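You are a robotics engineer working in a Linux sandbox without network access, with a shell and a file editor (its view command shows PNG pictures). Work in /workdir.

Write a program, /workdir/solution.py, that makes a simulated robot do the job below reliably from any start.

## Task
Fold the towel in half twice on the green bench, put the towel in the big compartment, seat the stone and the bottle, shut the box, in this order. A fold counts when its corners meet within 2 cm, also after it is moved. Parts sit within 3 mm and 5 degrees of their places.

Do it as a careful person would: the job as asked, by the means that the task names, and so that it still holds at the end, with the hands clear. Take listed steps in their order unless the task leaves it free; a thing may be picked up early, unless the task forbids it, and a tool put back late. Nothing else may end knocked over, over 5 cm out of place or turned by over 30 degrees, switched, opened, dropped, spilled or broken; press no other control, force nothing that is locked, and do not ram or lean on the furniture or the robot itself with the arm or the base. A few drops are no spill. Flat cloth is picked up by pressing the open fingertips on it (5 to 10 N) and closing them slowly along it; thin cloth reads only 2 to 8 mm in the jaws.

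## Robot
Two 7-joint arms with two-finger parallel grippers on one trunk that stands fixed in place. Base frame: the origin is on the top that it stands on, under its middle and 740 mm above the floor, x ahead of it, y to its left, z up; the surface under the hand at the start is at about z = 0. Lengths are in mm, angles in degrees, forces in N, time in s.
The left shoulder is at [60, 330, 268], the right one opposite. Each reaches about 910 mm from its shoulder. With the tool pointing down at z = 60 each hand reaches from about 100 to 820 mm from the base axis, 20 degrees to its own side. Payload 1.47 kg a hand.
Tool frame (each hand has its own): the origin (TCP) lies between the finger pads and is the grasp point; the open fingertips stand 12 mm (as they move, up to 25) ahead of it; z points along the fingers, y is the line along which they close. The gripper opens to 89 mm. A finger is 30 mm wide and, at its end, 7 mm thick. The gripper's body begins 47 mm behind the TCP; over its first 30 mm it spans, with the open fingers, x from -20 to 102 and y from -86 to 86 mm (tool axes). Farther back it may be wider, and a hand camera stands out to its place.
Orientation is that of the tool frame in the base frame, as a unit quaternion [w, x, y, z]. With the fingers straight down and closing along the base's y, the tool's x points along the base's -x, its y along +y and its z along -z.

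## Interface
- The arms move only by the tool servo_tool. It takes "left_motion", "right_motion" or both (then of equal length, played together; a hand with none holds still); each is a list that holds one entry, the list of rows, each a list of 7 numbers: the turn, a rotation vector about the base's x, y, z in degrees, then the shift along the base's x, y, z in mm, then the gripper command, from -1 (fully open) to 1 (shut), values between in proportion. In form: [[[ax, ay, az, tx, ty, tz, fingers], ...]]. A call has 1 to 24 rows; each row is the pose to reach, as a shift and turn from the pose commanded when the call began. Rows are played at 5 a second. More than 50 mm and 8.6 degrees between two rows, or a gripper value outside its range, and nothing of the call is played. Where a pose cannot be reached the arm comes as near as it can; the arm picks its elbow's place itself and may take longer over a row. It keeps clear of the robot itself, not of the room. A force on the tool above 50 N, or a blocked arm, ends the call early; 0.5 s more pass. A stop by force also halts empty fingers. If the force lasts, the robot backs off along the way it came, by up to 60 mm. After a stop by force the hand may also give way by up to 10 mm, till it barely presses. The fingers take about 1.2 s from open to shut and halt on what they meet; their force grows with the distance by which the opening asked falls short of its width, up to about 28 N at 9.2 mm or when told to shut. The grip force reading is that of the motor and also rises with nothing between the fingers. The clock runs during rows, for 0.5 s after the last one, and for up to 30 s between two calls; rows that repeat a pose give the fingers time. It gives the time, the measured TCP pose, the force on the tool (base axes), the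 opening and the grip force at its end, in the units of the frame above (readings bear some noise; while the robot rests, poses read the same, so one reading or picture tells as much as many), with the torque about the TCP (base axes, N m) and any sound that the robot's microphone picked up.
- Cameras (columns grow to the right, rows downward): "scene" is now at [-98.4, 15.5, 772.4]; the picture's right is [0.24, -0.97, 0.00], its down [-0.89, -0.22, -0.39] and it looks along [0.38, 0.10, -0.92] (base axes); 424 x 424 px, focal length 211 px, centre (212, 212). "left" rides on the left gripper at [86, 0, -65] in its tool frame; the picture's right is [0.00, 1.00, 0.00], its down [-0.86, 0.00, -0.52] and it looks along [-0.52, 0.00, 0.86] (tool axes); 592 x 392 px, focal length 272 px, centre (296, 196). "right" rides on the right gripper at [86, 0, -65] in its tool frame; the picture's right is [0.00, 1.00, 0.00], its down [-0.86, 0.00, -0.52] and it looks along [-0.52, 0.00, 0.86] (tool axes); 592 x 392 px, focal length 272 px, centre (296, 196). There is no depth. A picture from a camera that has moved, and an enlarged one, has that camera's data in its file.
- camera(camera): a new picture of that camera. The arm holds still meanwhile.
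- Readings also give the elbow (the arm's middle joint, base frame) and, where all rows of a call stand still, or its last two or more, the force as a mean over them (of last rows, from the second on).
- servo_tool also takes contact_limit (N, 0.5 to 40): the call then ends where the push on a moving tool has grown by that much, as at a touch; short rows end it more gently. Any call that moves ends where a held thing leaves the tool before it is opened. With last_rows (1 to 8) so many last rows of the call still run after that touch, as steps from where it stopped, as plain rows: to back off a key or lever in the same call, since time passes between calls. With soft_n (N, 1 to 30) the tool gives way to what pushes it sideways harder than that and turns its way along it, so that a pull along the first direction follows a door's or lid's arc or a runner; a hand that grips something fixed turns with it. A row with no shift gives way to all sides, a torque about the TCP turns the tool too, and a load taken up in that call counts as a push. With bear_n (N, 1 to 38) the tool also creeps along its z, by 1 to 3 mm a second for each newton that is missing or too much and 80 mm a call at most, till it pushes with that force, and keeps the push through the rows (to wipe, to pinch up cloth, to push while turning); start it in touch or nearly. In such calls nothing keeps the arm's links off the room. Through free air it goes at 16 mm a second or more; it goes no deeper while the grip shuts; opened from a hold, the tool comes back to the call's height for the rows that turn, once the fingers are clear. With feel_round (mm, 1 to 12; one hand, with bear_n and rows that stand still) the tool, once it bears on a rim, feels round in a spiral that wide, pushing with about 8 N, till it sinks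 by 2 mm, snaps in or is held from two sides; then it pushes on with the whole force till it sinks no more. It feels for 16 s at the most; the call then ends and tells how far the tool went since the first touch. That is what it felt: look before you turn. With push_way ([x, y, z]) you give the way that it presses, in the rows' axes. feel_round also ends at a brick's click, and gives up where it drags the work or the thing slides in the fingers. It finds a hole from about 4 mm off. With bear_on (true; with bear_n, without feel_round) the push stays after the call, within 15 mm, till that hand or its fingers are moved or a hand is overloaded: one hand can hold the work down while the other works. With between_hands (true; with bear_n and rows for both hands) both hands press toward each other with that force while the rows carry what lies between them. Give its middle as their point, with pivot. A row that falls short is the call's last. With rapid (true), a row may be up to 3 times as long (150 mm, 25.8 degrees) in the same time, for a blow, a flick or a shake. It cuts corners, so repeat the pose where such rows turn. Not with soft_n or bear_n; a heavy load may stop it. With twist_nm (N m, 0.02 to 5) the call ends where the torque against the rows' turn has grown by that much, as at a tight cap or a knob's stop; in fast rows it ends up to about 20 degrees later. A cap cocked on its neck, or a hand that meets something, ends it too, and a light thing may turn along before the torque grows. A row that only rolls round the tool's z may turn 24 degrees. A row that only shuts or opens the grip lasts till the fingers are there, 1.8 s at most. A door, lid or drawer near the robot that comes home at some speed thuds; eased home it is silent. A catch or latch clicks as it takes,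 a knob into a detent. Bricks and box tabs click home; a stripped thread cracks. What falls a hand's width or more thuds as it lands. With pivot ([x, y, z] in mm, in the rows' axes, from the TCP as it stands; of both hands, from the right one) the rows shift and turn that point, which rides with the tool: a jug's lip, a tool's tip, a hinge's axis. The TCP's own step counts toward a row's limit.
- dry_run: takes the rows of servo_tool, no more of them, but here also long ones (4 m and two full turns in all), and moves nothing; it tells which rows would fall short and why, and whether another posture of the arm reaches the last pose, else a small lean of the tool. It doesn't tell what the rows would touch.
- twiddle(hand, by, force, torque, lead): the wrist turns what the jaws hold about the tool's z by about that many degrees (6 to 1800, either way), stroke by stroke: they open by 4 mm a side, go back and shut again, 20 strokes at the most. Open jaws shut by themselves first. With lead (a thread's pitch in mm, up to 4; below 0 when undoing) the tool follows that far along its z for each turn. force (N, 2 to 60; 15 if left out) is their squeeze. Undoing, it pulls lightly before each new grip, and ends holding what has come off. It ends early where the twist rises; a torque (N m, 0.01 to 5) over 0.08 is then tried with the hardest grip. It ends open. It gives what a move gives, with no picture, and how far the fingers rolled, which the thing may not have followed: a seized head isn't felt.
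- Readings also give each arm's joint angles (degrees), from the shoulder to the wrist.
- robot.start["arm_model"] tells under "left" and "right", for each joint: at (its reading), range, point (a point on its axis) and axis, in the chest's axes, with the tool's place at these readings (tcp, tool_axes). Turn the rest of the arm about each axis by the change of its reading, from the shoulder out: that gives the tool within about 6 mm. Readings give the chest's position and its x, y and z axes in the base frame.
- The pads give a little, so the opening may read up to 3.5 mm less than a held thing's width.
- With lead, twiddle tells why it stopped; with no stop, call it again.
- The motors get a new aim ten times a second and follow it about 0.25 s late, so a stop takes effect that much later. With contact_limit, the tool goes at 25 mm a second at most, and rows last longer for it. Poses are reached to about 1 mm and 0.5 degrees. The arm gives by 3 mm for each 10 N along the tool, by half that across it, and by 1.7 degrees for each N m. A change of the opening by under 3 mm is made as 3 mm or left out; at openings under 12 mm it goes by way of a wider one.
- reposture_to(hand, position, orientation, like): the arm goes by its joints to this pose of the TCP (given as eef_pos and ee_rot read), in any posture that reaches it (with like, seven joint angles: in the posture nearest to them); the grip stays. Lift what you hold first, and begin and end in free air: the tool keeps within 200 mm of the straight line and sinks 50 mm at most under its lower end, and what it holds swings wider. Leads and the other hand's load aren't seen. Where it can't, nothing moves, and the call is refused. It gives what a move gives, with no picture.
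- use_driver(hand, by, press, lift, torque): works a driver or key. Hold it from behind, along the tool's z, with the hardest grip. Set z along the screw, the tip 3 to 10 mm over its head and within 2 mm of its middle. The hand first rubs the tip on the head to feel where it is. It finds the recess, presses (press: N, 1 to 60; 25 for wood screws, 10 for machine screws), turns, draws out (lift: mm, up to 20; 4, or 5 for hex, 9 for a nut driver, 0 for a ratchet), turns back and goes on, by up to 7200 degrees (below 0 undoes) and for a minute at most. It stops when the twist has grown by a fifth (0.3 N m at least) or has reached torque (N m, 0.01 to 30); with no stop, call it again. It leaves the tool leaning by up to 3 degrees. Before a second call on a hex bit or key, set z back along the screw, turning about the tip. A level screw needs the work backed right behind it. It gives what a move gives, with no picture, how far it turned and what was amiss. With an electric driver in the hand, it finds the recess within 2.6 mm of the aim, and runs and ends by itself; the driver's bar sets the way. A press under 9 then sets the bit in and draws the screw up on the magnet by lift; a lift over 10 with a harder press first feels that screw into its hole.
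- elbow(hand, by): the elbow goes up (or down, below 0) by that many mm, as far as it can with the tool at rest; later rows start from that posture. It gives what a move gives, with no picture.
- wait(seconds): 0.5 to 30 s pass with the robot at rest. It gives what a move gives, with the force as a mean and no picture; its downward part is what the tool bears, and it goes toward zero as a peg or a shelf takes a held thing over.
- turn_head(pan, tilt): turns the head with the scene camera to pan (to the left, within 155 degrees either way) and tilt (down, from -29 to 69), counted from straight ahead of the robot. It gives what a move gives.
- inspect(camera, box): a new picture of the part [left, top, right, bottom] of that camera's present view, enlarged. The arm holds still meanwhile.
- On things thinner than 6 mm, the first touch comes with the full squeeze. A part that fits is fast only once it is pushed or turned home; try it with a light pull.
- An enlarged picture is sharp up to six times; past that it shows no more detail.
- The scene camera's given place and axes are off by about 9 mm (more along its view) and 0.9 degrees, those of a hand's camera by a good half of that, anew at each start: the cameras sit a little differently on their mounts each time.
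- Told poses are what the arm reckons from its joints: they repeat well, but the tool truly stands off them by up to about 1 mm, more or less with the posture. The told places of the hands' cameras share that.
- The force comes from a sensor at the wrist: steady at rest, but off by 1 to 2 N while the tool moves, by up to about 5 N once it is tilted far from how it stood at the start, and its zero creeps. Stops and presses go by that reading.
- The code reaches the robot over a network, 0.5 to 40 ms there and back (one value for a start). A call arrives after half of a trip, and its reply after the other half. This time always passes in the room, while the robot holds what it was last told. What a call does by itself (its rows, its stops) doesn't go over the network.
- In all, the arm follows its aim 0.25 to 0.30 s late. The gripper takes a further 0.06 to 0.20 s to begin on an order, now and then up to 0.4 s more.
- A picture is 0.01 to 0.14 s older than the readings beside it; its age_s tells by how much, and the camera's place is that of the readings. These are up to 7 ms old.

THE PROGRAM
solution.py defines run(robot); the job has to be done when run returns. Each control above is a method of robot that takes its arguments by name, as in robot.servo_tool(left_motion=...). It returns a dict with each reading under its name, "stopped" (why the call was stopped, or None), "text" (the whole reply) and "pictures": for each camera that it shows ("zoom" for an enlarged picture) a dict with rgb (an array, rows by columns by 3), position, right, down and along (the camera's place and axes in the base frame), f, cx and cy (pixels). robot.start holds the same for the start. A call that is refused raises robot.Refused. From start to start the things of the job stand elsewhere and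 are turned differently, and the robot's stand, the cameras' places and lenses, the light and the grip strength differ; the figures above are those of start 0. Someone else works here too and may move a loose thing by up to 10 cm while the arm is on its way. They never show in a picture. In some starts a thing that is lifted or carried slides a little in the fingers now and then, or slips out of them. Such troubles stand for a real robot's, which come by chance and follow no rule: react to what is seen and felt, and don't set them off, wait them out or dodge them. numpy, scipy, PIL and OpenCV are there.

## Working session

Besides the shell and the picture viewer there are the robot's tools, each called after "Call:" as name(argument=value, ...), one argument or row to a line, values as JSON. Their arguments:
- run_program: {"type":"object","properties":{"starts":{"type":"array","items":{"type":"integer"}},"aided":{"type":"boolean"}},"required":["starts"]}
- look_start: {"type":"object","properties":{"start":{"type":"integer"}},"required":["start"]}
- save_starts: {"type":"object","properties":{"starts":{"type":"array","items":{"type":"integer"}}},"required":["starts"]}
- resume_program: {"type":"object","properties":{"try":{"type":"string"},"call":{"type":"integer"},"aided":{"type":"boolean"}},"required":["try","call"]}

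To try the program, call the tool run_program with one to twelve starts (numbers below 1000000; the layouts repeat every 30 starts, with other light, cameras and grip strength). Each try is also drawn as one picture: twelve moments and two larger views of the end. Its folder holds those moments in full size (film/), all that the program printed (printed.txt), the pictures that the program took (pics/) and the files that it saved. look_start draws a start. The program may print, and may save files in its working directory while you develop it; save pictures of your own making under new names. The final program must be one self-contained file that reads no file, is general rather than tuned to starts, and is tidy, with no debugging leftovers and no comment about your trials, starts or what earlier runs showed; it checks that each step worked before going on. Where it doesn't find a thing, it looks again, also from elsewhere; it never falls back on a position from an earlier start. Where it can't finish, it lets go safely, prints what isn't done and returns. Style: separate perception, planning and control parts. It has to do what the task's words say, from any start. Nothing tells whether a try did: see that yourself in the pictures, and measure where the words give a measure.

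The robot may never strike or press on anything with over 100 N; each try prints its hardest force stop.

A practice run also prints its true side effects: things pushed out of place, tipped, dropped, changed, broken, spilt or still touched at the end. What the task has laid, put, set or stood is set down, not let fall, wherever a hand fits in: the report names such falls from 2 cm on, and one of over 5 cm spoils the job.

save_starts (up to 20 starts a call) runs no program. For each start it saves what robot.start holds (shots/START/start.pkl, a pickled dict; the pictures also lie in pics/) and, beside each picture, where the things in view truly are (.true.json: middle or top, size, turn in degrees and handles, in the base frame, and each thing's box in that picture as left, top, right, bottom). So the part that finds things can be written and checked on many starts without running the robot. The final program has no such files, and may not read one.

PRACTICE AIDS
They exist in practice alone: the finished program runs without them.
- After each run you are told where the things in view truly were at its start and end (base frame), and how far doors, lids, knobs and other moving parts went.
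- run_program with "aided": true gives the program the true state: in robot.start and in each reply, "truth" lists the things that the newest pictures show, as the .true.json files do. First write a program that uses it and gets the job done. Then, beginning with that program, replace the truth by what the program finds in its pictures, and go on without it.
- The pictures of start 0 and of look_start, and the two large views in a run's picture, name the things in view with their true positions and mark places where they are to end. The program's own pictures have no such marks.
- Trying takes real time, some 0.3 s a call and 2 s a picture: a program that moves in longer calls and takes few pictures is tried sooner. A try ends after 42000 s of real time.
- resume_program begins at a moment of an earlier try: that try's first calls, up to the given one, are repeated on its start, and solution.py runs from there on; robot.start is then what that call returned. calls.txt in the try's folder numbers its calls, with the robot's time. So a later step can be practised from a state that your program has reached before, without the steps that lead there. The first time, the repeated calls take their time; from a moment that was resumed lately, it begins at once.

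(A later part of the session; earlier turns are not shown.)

```bash
cd /workdir && cat dev/xl2.py dev/bite.py dev/feas.py; ls runs | head -40 | tr '\n' ' '
```

```text
"""Experiment helpers on top of lib."""
from lib import *
import time,pickle,os
np.set_printoptions(precision=1,suppress=True,linewidth=200)
KNOWN=('time','left_','right_','chest','head','left joints','right joints')
class X(Arms):
    def __init__(s,r,start):
        super().__init__(r); s.n=0; s.t0=time.time()
        from truth import things_of,rect_of
        th=things_of(start); b=rect_of(th['green bench']); u=left_of(direction(b.yaw)); u=u*np.sign(u[0])
        s.room=Room(b,[(b.centre+u*325,-u)] if b.centre[0]>235 else [(b.centre-u*325,u)],{k:rect_of(t) for k,t in th.items() if k not in('towel','green bench')})
    def say(s,tag,hands=HANDS):
        print(f"[{tag}] t{s.reply['time']} real {time.time()-s.t0:.0f}",*[f"{h[0]}:{s.pose(h).point} F{s.force(h)} w{s.width(h)} g{s.reply[h+'_gripper_force']}" for h in hands],[l for l in s.reply['text'].split('\n') if not l.startswith(KNOWN)])
    def look(s,cam,box=None):
        r=s.robot.inspect(camera=cam,box=box) if box else s.robot.camera(camera=cam)
        s.truth={t['name']:t for t in r.get('truth',[])}
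        return View(cam,r['pictures']['zoom' if box else cam],np.zeros(6))
    def scene(s,c,half=260):
        if not hasattr(s,'sv'): s.sv=s.look('scene')
        px=s.sv.project(at_height(np.array(c)+half*np.array([[1,1],[1,-1],[-1,1],[-1,-1]]),0.)); lo,hi=px.min(0),px.max(0)
        m=(lo+hi)/2; h=(hi-lo).max()/2
        return s.look('scene',[int(m[0]-h),int(m[1]-h),int(m[0]+h),int(m[1]+h)])
    def towel(s,tag=''):
        t=s.truth.get('towel')
        if t: print('   towel',tag,t['own_corners'],'open',t['lies_open'],'top',t['top_z'],{k:v for k,v in t.items() if k not in ('name','centre','corners','own_corners','lies_open','top_z','box')}); return np.array(t['own_corners'])
    def travel(s,h,pose):
        q=upright_posture(h,pose); assert joint_slack(q)>0,(h,pose.point,pose.angles(),q)
        s.go(h,q)
    def go(s,h,q):
        g=lambda j:posture_gap(h,j,s.room,s.joints(other(h)),s.opening[h])
        assert g(q)>0,('goal gap',g(q))
        r=find_route(h,s.joints(h),q,g); assert r is not None
        for j in r: s.reposture(h,j)
    def standby(s,h): s.go(h,resting_posture(h))
    def above(s,h,xy,z=380,pitch=20,yaw=None):
        for yw in ([yaw] if yaw is not None else heading(np.array(xy)-SHOULDER[h][:2])+np.array([180,140,220,100,260])):
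            A=tool_axes(yw,pitch); cam=A@[86,0,-65]; al=A@[-.518,0,.855]
            p=at_height(xy,0.)-al*(z/-al[2])-cam
            q=upright_posture(h,Pose(p,A))
            if joint_slack(q)>3 and room_gap(h,q,s.room.walls)>15: break
        s.travel(h,Pose(p,A)); return s.look(h)
    def pinch_pose(s,xy,yaw,lean=0,w=40,roll=0):
        A=tool_axes(yaw,lean,roll); return Pose(at_height(xy,15*abs(np.sin(np.radians(lean))))-A[:,2]*tip_length(w),A)
    def pinch(s,goals,w=40,force=7,n=5,hover=True):
        if hover:
            for h,p in goals.items(): s.travel(h,p.shifted(UP*75))
        for h in goals: s.opening[h]=w
        s.move({h:p.shifted(UP*9) for h,p in goals.items()},step=20,settle=2)
        for h,p in goals.items():
            s.move({h:p.shifted(-UP*4)},step=5,contact_limit=3)
            s.play({h:[s.aim[h]]*(n+3)},{h:np.r_[w,np.linspace(w,0,n+1),0]},bear_n=force); s.say('pinch',[h])
            s.shift(h,UP*3)
    def carry(s,fn,n,settle=0):
        P=[fn(u) for u in np.r_[np.arange(1,n+1)/n,np.ones(settle)]]
        s.play({h:[p[h] for p in P] for h in P[0]})
def outline(view,centre,half=330,z=1.5):
    g=Grid(centre,half,1.0); m=g.show(view,view.material('towel'),z)>0.5
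    m=cv2.morphologyEx(m.astype(np.uint8),cv2.MORPH_CLOSE,np.ones((3,3),np.uint8))
    c=max(cv2.findContours(m,cv2.RETR_EXTERNAL,cv2.CHAIN_APPROX_NONE)[0],key=cv2.contourArea)[:,0]
    p=ndimage.gaussian_filter1d(g.place(c),1.5,axis=0,mode='wrap')
    if (p[:,0]*np.roll(p[:,1],-1)-p[:,1]*np.roll(p[:,0],-1)).sum()<0: p=p[::-1]
    return p
def edges_at(p,c,n=60):
    i=norm(p-c[:2]).argmin(); k=np.arange(-15,16); j=(i+k)%len(p)
    sc=norm(p[j]-(p[(j+20)%len(p)]+p[(j-20)%len(p)])/2); i=j[sc.argmax()]
    return p[i],unit(p[(i+n)%len(p)]-p[i]),unit(p[(i-n)%len(p)]-p[i]),i
def yaw_cam(d): return heading(-np.asarray(d))
def pair(m,a,sep,lean):
    u=direction(a); U=at_height(u,0.)
    return {'left':Pose(np.array(m)+U*sep/2,tool_axes(yaw_cam(u),lean)),'right':Pose(np.array(m)-U*sep/2,tool_axes(yaw_cam(-u),lean))}
def pair_to(x,m,a,sep,lean,step=35,settle=0):
    l,r=x.aim['left'].point,x.aim['right'].point; m0=(l+r)/2; a0=heading(l-r); s0=norm((l-r)[:2]); l0=x.aim['left'].angles()[1]; m=np.array(m,float)
    n=int(max(1,np.ceil((norm(m-m0)+abs(np.radians(a-a0))*sep/2+abs(sep-s0)/2)/step),np.ceil(abs(a-a0)/7),np.ceil(abs(lean-l0)/5)))
    x.carry(lambda u:pair(m0+(m-m0)*u,a0+(a-a0)*u,s0+(sep-s0)*u,l0+(lean-l0)*u),n,settle)
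def spread(K,pairs): return [round(float(norm((K[a]-K[b])[:2]))) for a,b in pairs]
def fold_path(p0,p1,z1,peak,n):
    u=np.arange(1,n+1)/n; s=(1-np.cos(np.pi*u))/2*0.6+0.4*u
    return [at_height(p0[:2]+(p1[:2]-p0[:2])*a,p0[2]+(z1-p0[2])*a+peak*np.sin(np.pi*b)) for a,b in zip(s,u)],s
def pinch2(x,goals,w=44,force=8,n=7,hover=True):
    if hover:
        for h,p in goals.items(): x.travel(h,p.shifted(UP*70))
    for h in goals: x.opening[h]=w
    x.move({h:p.shifted(UP*6) for h,p in goals.items()},step=20,settle=1)
    x.play({h:[x.aim[h]]*(n+5) for h in goals},{h:np.r_[w,w,w,np.linspace(w,0,n+1),0] for h in goals},bear_n=force); x.say('pinch2')
    x.move({h:x.aim[h].shifted(UP*4) for h in goals},settle=1); x.say('up')
def both(x,shifts,**k):
    A=dict(x.aim); return x.play({h:[A[h].shifted(s) for s in shifts] for h in HANDS},**k)
def poly(pts,step):
    pts=np.array(pts,float); L=np.r_[0,np.cumsum(norm(np.diff(pts,axis=0)))]; n=int(np.ceil(L[-1]/step)); t=np.arange(1,n+1)/n*L[-1]
    return np.stack([np.interp(t,L,pts[:,i]) for i in range(pts.shape[1])],1)
def mid(x): return (x.aim['left'].point+x.aim['right'].point)/2
def via(x,pts,step=30,settle=0):
    m=mid(x); P=list(poly([m]+list(pts),step)-m); both(x,P+P[-1:]*settle)
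def spread3(K,pairs): return [(K[a]-K[b]) for a,b in pairs]
from xl2 import *
def trial(robot,w,inset,roll,force,n,across=False,rollend=None):
    x=X(robot,19); x.room.things.pop('dropper bottle'); h='right'
    v=x.look(h); K=x.towel()
    b=unit([-0.085,-1]); u=unit([-1,0.085]); d=unit(b+u); A=K.mean(0)[:2]
    g=A+d*inset; c=-1; yaw=heading(d)-90*c
    pinch2(x,{h:x.pinch_pose(g,yaw,0,w,roll*c)},w=w,n=n,force=force); x.look(h); K=x.towel(); 
    rel=lambda K:print(np.c_[(K[:,:2]-x.pose(h).point[:2])@np.c_[d,left_of(d)],K[:,2]-x.pose(h).point[2]+25].round().tolist())
    rel(K)
    def T(s,z,roll=0):
        ax=tool_axes(yaw,0,roll*c); return Pose(at_height(g+d*s,float(z))-25*ax[:,2],ax)
    x.play({h:[T(*p) for p in poly([(0,5),(25,80),(90,220)],25)]}); x.look(h); K=x.towel(); rel(K); x.say('hang',[h])
    x.play({h:[T(*p) for p in poly([(90,220),(190,170),(130,125),(70,65),(40,8)],20)]}); x.look(h); 
    x.grip({h:30}); x.shift(h,UP*100,step=25); x.look(h); K=x.towel(); print((K-K.mean(0)).round().tolist())
from truth import *
import time
def jaw_pose(places, facing, jaw, key):
    hand,offset,side,lean=jaw; along,height,tilt=key
    axes = tool_axes(facing - 90*side, -lean, side*tilt)
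    tips = at_height(places + along*direction(facing) + offset*left_of(direction(facing)), height + 15*np.sin(np.radians(lean)))
    return Pose(tips - 24.3*axes[...,2], axes)
def stroke_margin(room,places,facing,jaws,keys):
    m=np.full(len(places),99.); last=None
    for key in keys:
        live=m>0; q={}
        for jaw in jaws:
            pl,fa=places[live],facing[live]; best=np.full(len(pl),-99.); J=np.full((len(pl),7),np.nan)
            for tilt in key[2]:
                k=np.where(best<20)[0]
                p=jaw_pose(pl[k],fa[k],jaw,(*key[:2],tilt)); j=upright_posture(jaw[0],p)
                mm=np.min([joint_slack(j)*3,np.nan_to_num(j[:,3]-30,nan=-9)*2,room_gap(jaw[0],j,room.walls),things_gap(p,20,room.things.values())],0)
                up=mm>best[k]; best[k[up]]=mm[up]; J[k[up]]=j[up]
            q[jaw[0]]=J; m[live]=np.minimum(m[live],best)
        if len(jaws)==2: m[live]=np.minimum(m[live],arms_gap(q['left'],q['right'])*3+15)
        w=np.zeros((len(places),len(jaws))); w[live]=np.stack([j[:,6] for j in q.values()],1)
        if last is not None: m[np.abs(w-last).max(1)>120]=-1
        last=w
    return m
ANY=[0,20,-20,40,-40]; LAND=[-25,0]
def free_map(room):
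    g=Grid([330,0],np.array([420,800]),8.); P=g.points
    return g,np.min([-room.bench.distance(P)]+[t.distance(P) for t in list(room.things.values())+FEET],0)
def sheet_margin(fm,places,facing,al,ac):
    L=Rect(np.array([np.mean(al),np.mean(ac)]),0,(np.ptp(al),np.ptp(ac))).lattice(45); d=direction(facing)[:,None]
    return fm[0].read(fm[1],places[:,None]+L[:,:1]*d+L[:,1:]*left_of(d),-99).min(1)
S=np.array(list(itertools.product(range(0,680,20),range(-480,481,20),range(0,360,15))),float); PL,FA=S[:,:2],S[:,2]
def pair(hands,offs,leans): return [(hands[0],offs[0],1,leans[0]),(hands[1],offs[1],-1,leans[1])]
def cls(places,facing,hands):
    th=wrap(facing+(90 if hands[0]=='left' else -90)-90)+90
    return np.where(th<heading(places-SHOULDER['right'][:2]),0,np.where(th>heading(places-SHOULDER['left'][:2])+180,2,1))
def fold2(room,pl,fa):
    best=np.full(len(pl),-99.); d=direction(fa)
    for e in (1,-1):
        p2=pl+left_of(d)*152*e; f2=fa-90*e   # origin at the open corner
        for hands in (HANDS,HANDS[::-1]):
            jaws=pair(hands,(-48,-136),(0,22)) if e>0 else pair(hands,(136,48),(22,0))
            best=np.maximum(best,stroke_margin(room,p2,f2,jaws,[(15,3,[0]),(140,100,ANY),(255,10,LAND)]))
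    return best
if __name__=='__main__':
  for s in range(20):
    th=things_of(s); b=rect_of(th['green bench']); u=left_of(direction(b.yaw)); u=u*np.sign(u[0]); t0=time.time(); out=[]
    for keep in (('cleaning kit box','kit box lid'),('cleaning kit box',)):
        room=Room(b,[(b.centre+u*325,-u)] if b.centre[0]>235 else [(b.centre-u*325,u)],{k:rect_of(th[k]) for k in keep}); fm=free_map(room)
        F=np.full(3,-9.); Lm=np.full(3,-9.)
        m0=sheet_margin(fm,PL,FA,(-180,10),(-155,155)); ok=m0>0; pl,fa=PL[ok],FA[ok]
        for hands in (HANDS,HANDS[::-1]):
            m=np.minimum(m0[ok],stroke_margin(room,pl,fa,pair(hands,(102,-102),(0,0)),[(40,285,ANY),(-215,115,ANY),(-35,7,LAND)])); k=m>0
            m=np.minimum(m[k],fold2(room,pl[k],fa[k])); c=cls(pl[k],fa[k],hands)
            for i in range(3): F[i]=max(F[i],m[c==i].max(initial=-9))
        for e in (1,-1):   # corner on the left (1) or right of the hold; origin at the corner
            m0=sheet_margin(fm,PL,FA,(-20,290),(10*e,-220*e)); ok=m0>0; pl,fa=PL[ok],FA[ok]
            for hands in (HANDS,HANDS[::-1]):
                m=np.minimum(m0[ok],stroke_margin(room,pl,fa,pair(hands,sorted((-40*e,-130*e))[::-1],(12,12)),[(375,335,ANY),(190,170,ANY),(0,6,[0,20,-20])])); k=m>0
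                for h2 in (HANDS,HANDS[::-1]):
                    p2=pl[k]+direction(fa[k])*125; f2=fa[k]-90*e
                    m2=np.minimum(m[k],stroke_margin(room,p2,f2,pair(h2,(102,-102),(0,0)),[(15,3,[0]),(100,285,ANY)])); c=cls(p2,f2,h2)
                    for i in range(3): Lm[i]=max(Lm[i],m2[c==i].max(initial=-9))
        out.append(f'fold {F.round()} lay {Lm.round()}')
    print(s,*out,f'{time.time()-t0:.1f}')
002_start1 003_start0 004_start0 005_start0 006_start4 007_start4 008_start0 009_start0 010_start7 011_start19 012_start19 013_start19 014_start19 015_start19 016_start19 017_start19 018_start19 019_start19 020_start19 021_start19 022_start19 023_start19 024_start19 025_start19 026_start19 027_start19 028_start19 029_start19 030_start19 031_start19 032_start19 033_start0 033_start13 033_start3 034_start0 034_start2 034_start4 034_start5 035_start1 035_start10 
```

```bash
cd /workdir && ls && wc -l src/* dev/*.py && cat src/a_head.py
```

```text
dev
pics
runs
shots
solution.py
src
start0
   236 src/a_head.py
   103 src/b_view.py
   285 src/c_edges.py
   142 src/e_arm.py
    97 src/f_route.py
   142 src/g_parts.py
   291 src/h_control.py
   191 src/i_parts.py
    14 dev/bite.py
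     6 dev/build.py
    48 dev/calib.py
    22 dev/calib2.py
    21 dev/calib3.py
    27 dev/calib4.py
    21 dev/colors.py
     7 dev/ed.py
     5 dev/fake.py
    65 dev/feas.py
    38 dev/iktest.py
  1487 dev/lib.py
    30 dev/maps.py
    15 dev/mont.py
    16 dev/rigid.py
    17 dev/space.py
    17 dev/survey.py
    13 dev/t1.py
    31 dev/t2.py
    11 dev/t3.py
    10 dev/t4.py
    21 dev/t5.py
    35 dev/t6.py
    44 dev/tail.py
    20 dev/truth.py
    19 dev/views.py
    19 dev/x1.py
    94 dev/xl2.py
   106 dev/xlib.py
  3766 total
"""Fold the towel twice, pack the cleaning kit and shut its box.

Lengths are in mm and angles in degrees, in the robot's base frame, unless a name says otherwise.
The file has four parts: perception (pictures to poses), planning (poses to motions),
control (motions to robot calls) and the job, which ties them together step by step.
"""
import copy
import itertools
from dataclasses import dataclass, field, replace

import cv2
import numpy as np
from scipy import ndimage
from scipy.optimize import least_squares
from scipy.spatial.transform import Rotation

HANDS = ("left", "right")
UP = np.array([0.0, 0.0, 1.0])
FULL_OPENING = 89.0


class Trouble(Exception):
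    """A step did not work out; the caller may look again and retry."""


# ======================================================================================
# Geometry shared by all parts
# ======================================================================================

def other(hand):
    return HANDS[hand == "left"]


def unit(vector):
    vector = np.asarray(vector, float)
    return vector / np.maximum(np.linalg.norm(vector, axis=-1, keepdims=True), 1e-9)


def norm(vector):
    return np.linalg.norm(vector, axis=-1)


def heading(vector):
    vector = np.asarray(vector, float)
    return np.degrees(np.arctan2(vector[..., 1], vector[..., 0]))


def direction(angle):
    angle = np.radians(angle)
    return np.stack([np.cos(angle), np.sin(angle)], -1)


def left_of(vector):
    vector = np.asarray(vector, float)
    return np.stack([-vector[..., 1], vector[..., 0]], -1)


def wrap(angle, period=360.0):
    return (angle + period / 2) % period - period / 2


def at_height(xy, z):
    xy = np.asarray(xy, float)[..., :2]
    return np.concatenate([xy, np.broadcast_to(z, xy.shape[:-1])[..., None]], -1)


def turn(axis, angle):
    """Rotation matrices about the axis 0, 1 or 2, for one angle or an array of angles."""
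    angle = np.radians(angle)
    i, j = (axis + 1) % 3, (axis + 2) % 3
    matrix = np.zeros(np.shape(angle) + (3, 3))
    matrix[..., axis, axis] = 1.0
    matrix[..., i, i] = matrix[..., j, j] = np.cos(angle)
    matrix[..., j, i] = np.sin(angle)
    matrix[..., i, j] = -matrix[..., j, i]
    return matrix


def turn_vector(matrix):
    return Rotation.from_matrix(matrix).as_rotvec(degrees=True)


def turn_matrix(vector):
    return Rotation.from_rotvec(vector, degrees=True).as_matrix()


FINGERS_DOWN = np.diag([-1.0, 1.0, -1.0])


def tool_axes(yaw, pitch=0.0, roll=0.0):
    """Fingers down with the camera on the side opposite to `yaw`; a positive pitch leans the wrist that way too."""
    return turn(2, yaw) @ turn(0, roll) @ turn(1, pitch) @ FINGERS_DOWN


def tip_length(opening):
    """How far the fingertips stand ahead of the tool's origin; the fingers swing on links of 55 mm."""
    return np.sqrt(55.0 ** 2 - (opening / 2 - 9.0) ** 2) - 30.0


@dataclass
class Pose:
    point: np.ndarray
    axes: np.ndarray

    def shifted(self, shift):
        return Pose(self.point + shift, self.axes)

    def at(self, z):
        return Pose(at_height(self.point, z), self.axes)

    def outward(self, local):
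        return self.point + np.asarray(local, float) @ self.axes.T

    def inward(self, points):
        return (np.asarray(points, float) - self.point) @ self.axes

    def then(self, local):
        return Pose(self.point + (self.axes @ local.point[..., None])[..., 0], self.axes @ local.axes)

    def __getitem__(self, index):
        return Pose(self.point[index], self.axes[index])

    def inverse(self):
        return Pose(-self.point @ self.axes, self.axes.T)


@dataclass
class Rect:
    """An upright prism on the bench: a rectangle with its first side along `yaw`, grown all round by `rim`."""
    centre: np.ndarray
    yaw: float
    size: tuple
    height: float = 0.0
    rim: float = 0.0

    def outward(self, local):
        local = np.asarray(local, float)
        along = direction(self.yaw)
        return self.centre + local[..., :1] * along + local[..., 1:2] * left_of(along)

    def inward(self, points):
        along = direction(self.yaw)
        return (np.asarray(points, float)[..., :2] - self.centre) @ np.stack([along, left_of(along)], 1)

    def corners(self):
        return self.outward(np.array([[1, 1], [-1, 1], [-1, -1], [1, -1]]) * (np.array(self.size) / 2 + self.rim))

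    def lattice(self, spacing):
        steps = [np.linspace(-side / 2, side / 2, int(side / spacing) + 2) for side in self.size]
        return self.outward(np.stack(np.meshgrid(*steps), -1).reshape(-1, 2))

    def distance(self, points):
        """Signed distance from the outline, negative inside."""
        over = np.abs(self.inward(points)) - np.array(self.size) / 2
        return norm(np.maximum(over, 0)) + np.minimum(over.max(-1), 0) - self.rim


def disc(centre, radius, height=0.0):
    return Rect(np.asarray(centre, float)[:2], 0.0, (0.0, 0.0), height, radius)


def bounding_rect(points, height=0.0):
    centre, size, yaw = cv2.minAreaRect(np.asarray(points, np.float32)[:, :2].copy())
    if size[0] < size[1]:
        size, yaw = size[::-1], yaw + 90
    return Rect(np.array(centre), yaw, size, height)


def cuboid(length, width, low, high):
    return np.array(list(itertools.product((-length / 2, length / 2), (-width / 2, width / 2), (low, high))))


def drum(radius, low, high):
    return np.concatenate([at_height(radius * direction(np.arange(0, 360, 15)), z) for z in (low, high)])


# ======================================================================================
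# The things of the job and the fixed parts of the robot
# ======================================================================================

BOTTLE_BODY, BOTTLE_CAP = drum(13.9, 0, 30.5), drum(6.9, 35, 44.3)
HULLS = {"box": cuboid(202, 264, 0, 62), "shut box": cuboid(202, 264, 0, 67), "lid": cuboid(202, 264, 6, 11),
         "stone": cuboid(75, 25, 0, 25), "bottle": np.r_[BOTTLE_BODY, BOTTLE_CAP]}
KNOB = drum(15, 11, 39)
BOX_WALL, BOX_FLOOR, INSERT_TOP = 7.0, 6.0, 20.0
COMPARTMENT = Rect(np.array([0.0, -31.0]), 0.0, (188.0, 188.0))
SEATS = {"stone": (37.6, 88.15, 8.0), "bottle": (-50.05, 89.9, 8.0), "lid": (0.0, 0.0, 56.0)}
POCKETS = {"stone": cuboid(76.6, 26.4, 12, 12) + SEATS["stone"], "bottle": drum(14.8, 12, 12) + SEATS["bottle"]}
TOWEL_SIDE = 305.0
SHOULDER = {"left": np.array([60.0, 330.0, 268.0]), "right": np.array([60.0, -330.0, 268.0])}
FEET = [disc((x, side * 330), radius, height) for x, radius, height in ((60, 63, 14), (60, 50, 268), (-15, 25, 60))
        for side in (1, -1)] + [disc((0, 0), 46, 100)]


@dataclass
class Thing:
    """A rigid thing; its pose is that of the middle of its underside."""
    name: str
    pose: Pose

    @property
    def upright(self):
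        return self.pose.axes[2, 2] > 0.9

    @property
    def yaw(self):
        return float(heading(self.pose.axes[:, 0 if self.upright else 2]))

    @property
    def prism(self):
        points = self.pose.outward(np.r_[HULLS[self.name], KNOB] if self.name == "lid" else HULLS[self.name])
        return bounding_rect(points, points[:, 2].max())

    @property
    def centre(self):
        return self.prism.centre

    @property
    def floor(self):
        """The height of what it rests on."""
        return self.pose.point[2] - (0.0 if self.upright else 14.0)

    @property
    def skin(self):
        """Points all over its top and its underside."""
        low = self.pose.outward(HULLS[self.name])[:, 2].min()
        return np.concatenate([at_height(self.prism.lattice(45), z) for z in (low, self.prism.height)])


def standing(xy, yaw, z=0.0):
    return Pose(at_height(xy, z), turn(2, yaw))


def lying(xy, yaw, z=0.0):
    """The pose of the bottle on its side, with its middle over `xy` and its cap towards `yaw`."""
    return Pose(at_height(xy - 22.5 * direction(yaw), z + 14.0), turn(2, yaw) @ turn(1, 90))
```

```bash
cd /workdir && cat src/b_view.py src/e_arm.py
```

```text
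# ======================================================================================
# Perception: cameras and colours
# ======================================================================================

class View:
    """One picture with its camera. `mount` corrects the told camera pose: a shift and a turn in its own axes."""

    def __init__(self, picture, mount, bench_tint=None):
        self.rgb = np.asarray(picture["rgb"], np.float32)
        self.linear = self.rgb ** 2 / 255
        self.greenness = self.linear[..., 1] - self.linear[..., 0]
        self.focal = float(picture["f"])
        self.middle = np.array([picture["cx"], picture["cy"]], float) - 0.5
        axes = np.array([picture["right"], picture["down"], picture["along"]], float).T
        self.told = Pose(np.array(picture["position"], float), Rotation.from_matrix(axes).as_matrix())
        self.pose = self.told.then(Pose(mount[:3], turn_matrix(mount[3:])))
        logs = np.log(cv2.GaussianBlur(self.rgb, (0, 0), 0.6) + 4.0)
        colours = np.stack([logs[..., 0] - logs[..., 1], logs[..., 1] - logs[..., 2], logs.mean(-1)], -1)
        self.bench_tint = self._bench_tint(colours, bench_tint)
        self.colours = colours - self.bench_tint

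    @staticmethod
    def _bench_tint(colours, earlier):
        green = (colours[..., 0] < -0.15) & (colours[..., 1] > 0.08) & (colours[..., 1] < 0.45) & (colours[..., 2] > 3.5)
        if green.mean() > 0.03:
            return np.median(colours[green], axis=0)
        return np.array([-0.28, 0.27, 4.6], np.float32) if earlier is None else earlier

    def mounted(self, mount):
        view = copy.copy(self)
        view.pose = self.told.then(Pose(mount[:3], turn_matrix(mount[3:])))
        return view

    def project(self, points):
        local = self.pose.inward(points)
        depth = np.where(local[..., 2:] > 1.0, local[..., 2:], 1e-3)
        return self.middle + self.focal * local[..., :2] / depth

    def rays(self, pixels):
        flat = (np.asarray(pixels, float) - self.middle) / self.focal
        return unit(np.concatenate([flat, np.ones(flat.shape[:-1] + (1,))], -1) @ self.pose.axes.T)

    def on_plane(self, pixels, z):
        rays = self.rays(pixels)
        return self.pose.point + rays * (z - self.pose.point[2]) / np.minimum(rays[..., 2:], -1e-3)

    def holds(self, pixels, border=1.0):
        size = np.array(self.rgb.shape[1::-1]) - 1
        return ((pixels >= border) & (pixels <= size - border)).all(-1)

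    def sample(self, image, pixels, outside=0.0):
        pixels = np.clip(pixels, -1e4, 1e4).astype(np.float32)
        sheet = pixels.reshape(-1, pixels.shape[-2], 2)
        values = cv2.remap(np.asarray(image, np.float32), sheet, None, cv2.INTER_LINEAR,
                           borderMode=cv2.BORDER_CONSTANT, borderValue=(outside,) * 3)
        return values.reshape(pixels.shape[:-1] + np.shape(image)[2:])

    def pixel_size(self, point):
        return self.pose.inward(point)[..., 2] / self.focal

    def material(self, name):
        """Mask of a material, told by its colour against that of the bench top."""
        red, yellow, light = np.moveaxis(self.colours, -1, 0)
        if name == "bench":
            return (red < 0.14) & (np.abs(yellow) < 0.2)
        if name == "towel":
            return (red > 0.42) & (yellow < -0.04 + 0.1 * (red - 0.9).clip(0)) & (light > -1.7)
        if name == "wood":
            return (red > 0.3) & (red < 0.62) & (yellow > -0.02) & (light > -1.0)
        if name == "stone":
            return (red > 0.58) & (yellow > 0.09) & (light > -1.2)
        if name == "dark":
            return (light < -0.75) & (red > 0.1) & (red < 0.7)
        if name == "finger":
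            return ndimage.binary_opening((red > 0.1) & (red < 0.45) & (light < -0.3), iterations=3)
        if name == "grey":
            return (red > 0.14) & (red < 0.42) & (yellow < -0.1)
        return (red > 0.14) & (red < 0.44) & (yellow < 0.03) & (light > -0.1)


class Grid:
    """Square cells on a level plane, for looking at the bench from straight above."""

    def __init__(self, centre, half_size, cell):
        self.cell = cell
        self.origin = np.asarray(centre, float)[:2] - half_size
        counts = np.ceil(2 * np.broadcast_to(half_size, 2) / cell).astype(int) + 1
        self.points = self.place(np.stack(np.meshgrid(np.arange(counts[0]), np.arange(counts[1])), -1))

    def place(self, cells):
        return self.origin + np.asarray(cells, float) * self.cell

    def cells(self, points):
        return (np.asarray(points, float)[..., :2] - self.origin) / self.cell

    def show(self, view, image, z, outside=0.0):
        return view.sample(image, view.project(at_height(self.points, z)), outside)

    def read(self, image, points, outside=0.0):
        cells = self.cells(points)
        return ndimage.map_coordinates(np.asarray(image, float), [cells[..., 1], cells[..., 0]], order=1, cval=outside)


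# ======================================================================================
# Planning: the arms and the room
# ======================================================================================

JOINT_SIGNS = {"left": np.array([-1, 1, -1, 1, -1, 1, -1]), "right": np.ones(7)}
JOINT_LOW = np.array([-175, -116, -175, -3, -175, -95, -175])
JOINT_HIGH = np.array([175, 118, 175, 181, 175, 178, 175])
LINKS = np.array([[0, 0, 0], [0, 0, 0], [52.5, 0, 293], [-77.5, 0, 342.5], [0, 0, 0], [-76, 0, 97], [0, 0, 150]])
# Spheres round the links: joint, place in that joint's axes, radius.
ARM_SPHERES = [(1, (0, 55, 0), 55), (1, (0, -55, 0), 55), (1, (0, 0, 100), 80), (1, (0, 0, 200), 58),
               (2, (52, 50, 293), 50), (2, (52, -50, 293), 50), (2, (15, 0, 260), 58),
               (3, (-77, 0, 60), 58), (3, (-77, 0, 150), 48), (3, (-77, 0, 240), 55),
               (5, (0, 35, 0), 44), (5, (0, -35, 0), 44), (5, (-76, 0, 0), 42), (5, (-76, 0, 60), 42),
               (6, (0, 14, 30), 40), (6, (0, -14, 30), 40), (6, (0, 25, 76), 29), (6, (0, -25, 76), 29),
               (6, (-86, 0, 85), 22), (6, (42, 0, 53), 22), (6, (0, 0, 125), 20), (6, (0, 0, 158), 17)]
SPHERE_JOINTS = np.array([sphere[0] for sphere in ARM_SPHERES])
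SPHERE_PLACES = np.array([sphere[1] for sphere in ARM_SPHERES], float)
SPHERE_RADII = np.array([sphere[2] for sphere in ARM_SPHERES], float)
WRIST_SPHERES = slice(9, 16)
# The fixed parts of the robot, as upright or leaning rods: foot, head, radius.
POSTS = [((60, 330, 0), (60, 330, 268), 50), ((60, -330, 0), (60, -330, 268), 50),
         ((0, 0, 0), (0, 0, 30), 46), ((0, 0, 60), (-162, 0, 730), 24)]


def gripper_points(opening):
    """Points on the skin of the fingers, their linkage, the gripper's body and its camera, in tool axes."""
    tip, half = tip_length(opening), opening / 2
    side = [(14, half + 6, tip), (15, half + 12.5, tip - 10), (15, half + 12.5, tip - 28), (15, half + 15, tip - 45),
            (12, half + 30, tip - 54), (12, 50 + 0.4 * opening, -38), (26, 50, -47), (26, 0, -47)]
    points = [(x * sx, y * sy, z) for x, y, z in side for sx in (-1, 0, 1) for sy in (-1, 1)]
    points += [(x, y, -49) for x in (70, 102) for y in (-16, 16)]
    return np.stack([np.stack(np.broadcast_arrays(*point, tip)[:3], -1) for point in points], -2)


def arm_chain(hand, joints):
    """Origins and axes of the seven joints, and the tool's pose, for any array of postures."""
    joints = np.asarray(joints, float)
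    origin, frame = np.broadcast_to(SHOULDER[hand], joints.shape[:-1] + (3,)), np.eye(3)
    origins, frames = [], []
    for index in range(7):
        frame = frame @ turn(2 - index % 2, joints[..., index])
        origins.append(origin)
        frames.append(frame)
        origin = origin + frame @ LINKS[index]
    return np.stack(origins, -2), np.stack(frames, -3), Pose(origin, frame * [-1, -1, 1])


def arm_spheres(hand, joints):
    origins, frames, _ = arm_chain(hand, joints)
    return origins[..., SPHERE_JOINTS, :] + (frames[..., SPHERE_JOINTS, :, :] @ SPHERE_PLACES[..., None])[..., 0]


def upright_posture(hand, pose):
    """Joint angles with the elbow straight up for any array of poses; NaN where the arm is too short."""
    point = np.asarray(pose.point, float)
    ahead = np.broadcast_to(pose.axes[..., 2], point.shape)
    flange = point - 247.0 * ahead - SHOULDER[hand]
    upper, lower = norm(LINKS[2]), norm(LINKS[3])
    forearm = flange * [1, 1, 0]
    with np.errstate(invalid="ignore"):
        for last in [False] * 7 + [True]:
            wrist = flange - 76.0 * unit(forearm - ahead * (forearm * ahead).sum(-1, keepdims=True))
            span = norm(wrist)
            cosines = np.stack([(upper ** 2 + span ** 2 - lower ** 2) / (2 * upper * span),
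                                (lower ** 2 + span ** 2 - upper ** 2) / (2 * lower * span)])
            bends = np.degrees(np.arccos(cosines if last else cosines.clip(-1, 1)))
            slope = np.degrees(np.arctan2(norm(wrist[..., :2]), wrist[..., 2]))
            swing, lift, reach = heading(wrist), slope - bends[0] - 10.16, slope + bends[1] + 12.75
            frame = turn(2, swing) @ turn(1, reach)
            forearm = frame[..., 2]
        rest = np.swapaxes(frame, -1, -2) @ (pose.axes * [-1, -1, 1])
        joints = np.stack([swing, lift, 0 * swing, reach - lift, heading(rest[..., 2]),
                           np.degrees(np.arccos(rest[..., 2, 2].clip(-1, 1))), heading(rest[..., 2, :] * [-1, 1, 1])], -1)
        return np.where(norm(arm_chain(hand, joints)[2].point - point)[..., None] < 1.0, joints, np.nan)


def follow(hand, joints, poses):
    """The postures that the arm goes through along rows: it moves its joints as little as it can."""
    joints, postures = np.array(joints, float), []
    for pose in poses:
        for _ in range(3):
            origins, frames, tool = arm_chain(hand, joints)
            axes = np.array([frames[index][:, 2 - index % 2] for index in range(7)])
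            jacobian = np.vstack([np.cross(axes, tool.point - origins).T / 1000, axes.T])
            error = np.r_[(pose.point - tool.point) / 1000, np.radians(turn_vector(pose.axes @ tool.axes.T))]
            step = jacobian.T @ np.linalg.solve(jacobian @ jacobian.T + 1e-5 * np.eye(6), error)
            joints = joints + np.degrees(step.clip(-0.3, 0.3))
        reached = norm(arm_chain(hand, joints)[2].point - pose.point) < 3.0
        postures.append(joints if reached else joints * np.nan)
    return np.array(postures)


def joint_slack(joints):
    return np.nan_to_num(np.minimum(joints - JOINT_LOW, JOINT_HIGH - joints).min(-1), nan=-90.0)


def arms_gap(joints):
    left, right = (arm_spheres(hand, joints[hand]) for hand in HANDS)
    gaps = norm(left[..., :, None, :] - right[..., None, :, :]) - SPHERE_RADII[:, None] - SPHERE_RADII
    return np.nan_to_num(gaps.min((-1, -2)), nan=-99.0)


def room_gap(hand, joints, walls):
    """Least distance of the arm from the walls (point, inward normal) and from the robot's fixed parts."""
    spheres = arm_spheres(hand, joints)
    gaps = [((spheres[..., :2] - point) @ normal - SPHERE_RADII).min(-1) for point, normal in walls]
    for foot, head, radius in POSTS:
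        rod = np.subtract(head, foot)
        own = norm(np.subtract(head, SHOULDER[hand])) < 1
        chosen = SPHERE_JOINTS >= 5 if own else SPHERE_JOINTS >= 0
        offsets = spheres[..., chosen, :] - foot
        along = (offsets @ rod / (rod @ rod)).clip(0, 1)[..., None]
        gaps.append((norm(offsets - along * rod) - radius - SPHERE_RADII[chosen]).min(-1))
    return np.nan_to_num(np.min(gaps, axis=0), nan=-99.0)


def reach_slack(joints):
    """How much farther the arm could stretch."""
    return np.nan_to_num(649.0 * (1 - np.cos(np.radians(joints[..., 3] - 22.9) / 2)) - 3.0, nan=-99.0)


def things_gap(pose, local_points, prisms):
    """Least distance from the prisms of points that ride with the tool."""
    points = pose.point[..., None, :] + local_points @ np.swapaxes(pose.axes, -1, -2)
    gap = np.full(points.shape[:-2], 999.0)
    for prism in prisms:
        gap = np.minimum(gap, np.maximum(prism.distance(points), points[..., 2] - prism.height).min(-1))
    return np.nan_to_num(gap, nan=-99.0)


def straight(start, goal, step=45.0, count=None):
    """Poses on the straight way from `start` (left out) to `goal`."""
    shift, twist = goal.point - start.point, turn_vector(goal.axes @ start.axes.T)
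    count = count or int(max(1, np.ceil(norm(shift) / step), np.ceil(norm(twist) / 8.0)))
    return [Pose(start.point + shift * part, turn_matrix(twist * part) @ start.axes)
            for part in np.arange(1, count + 1) / count]


def stack(poses):
    return Pose(np.array([pose.point for pose in poses]), np.array([pose.axes for pose in poses]))
```

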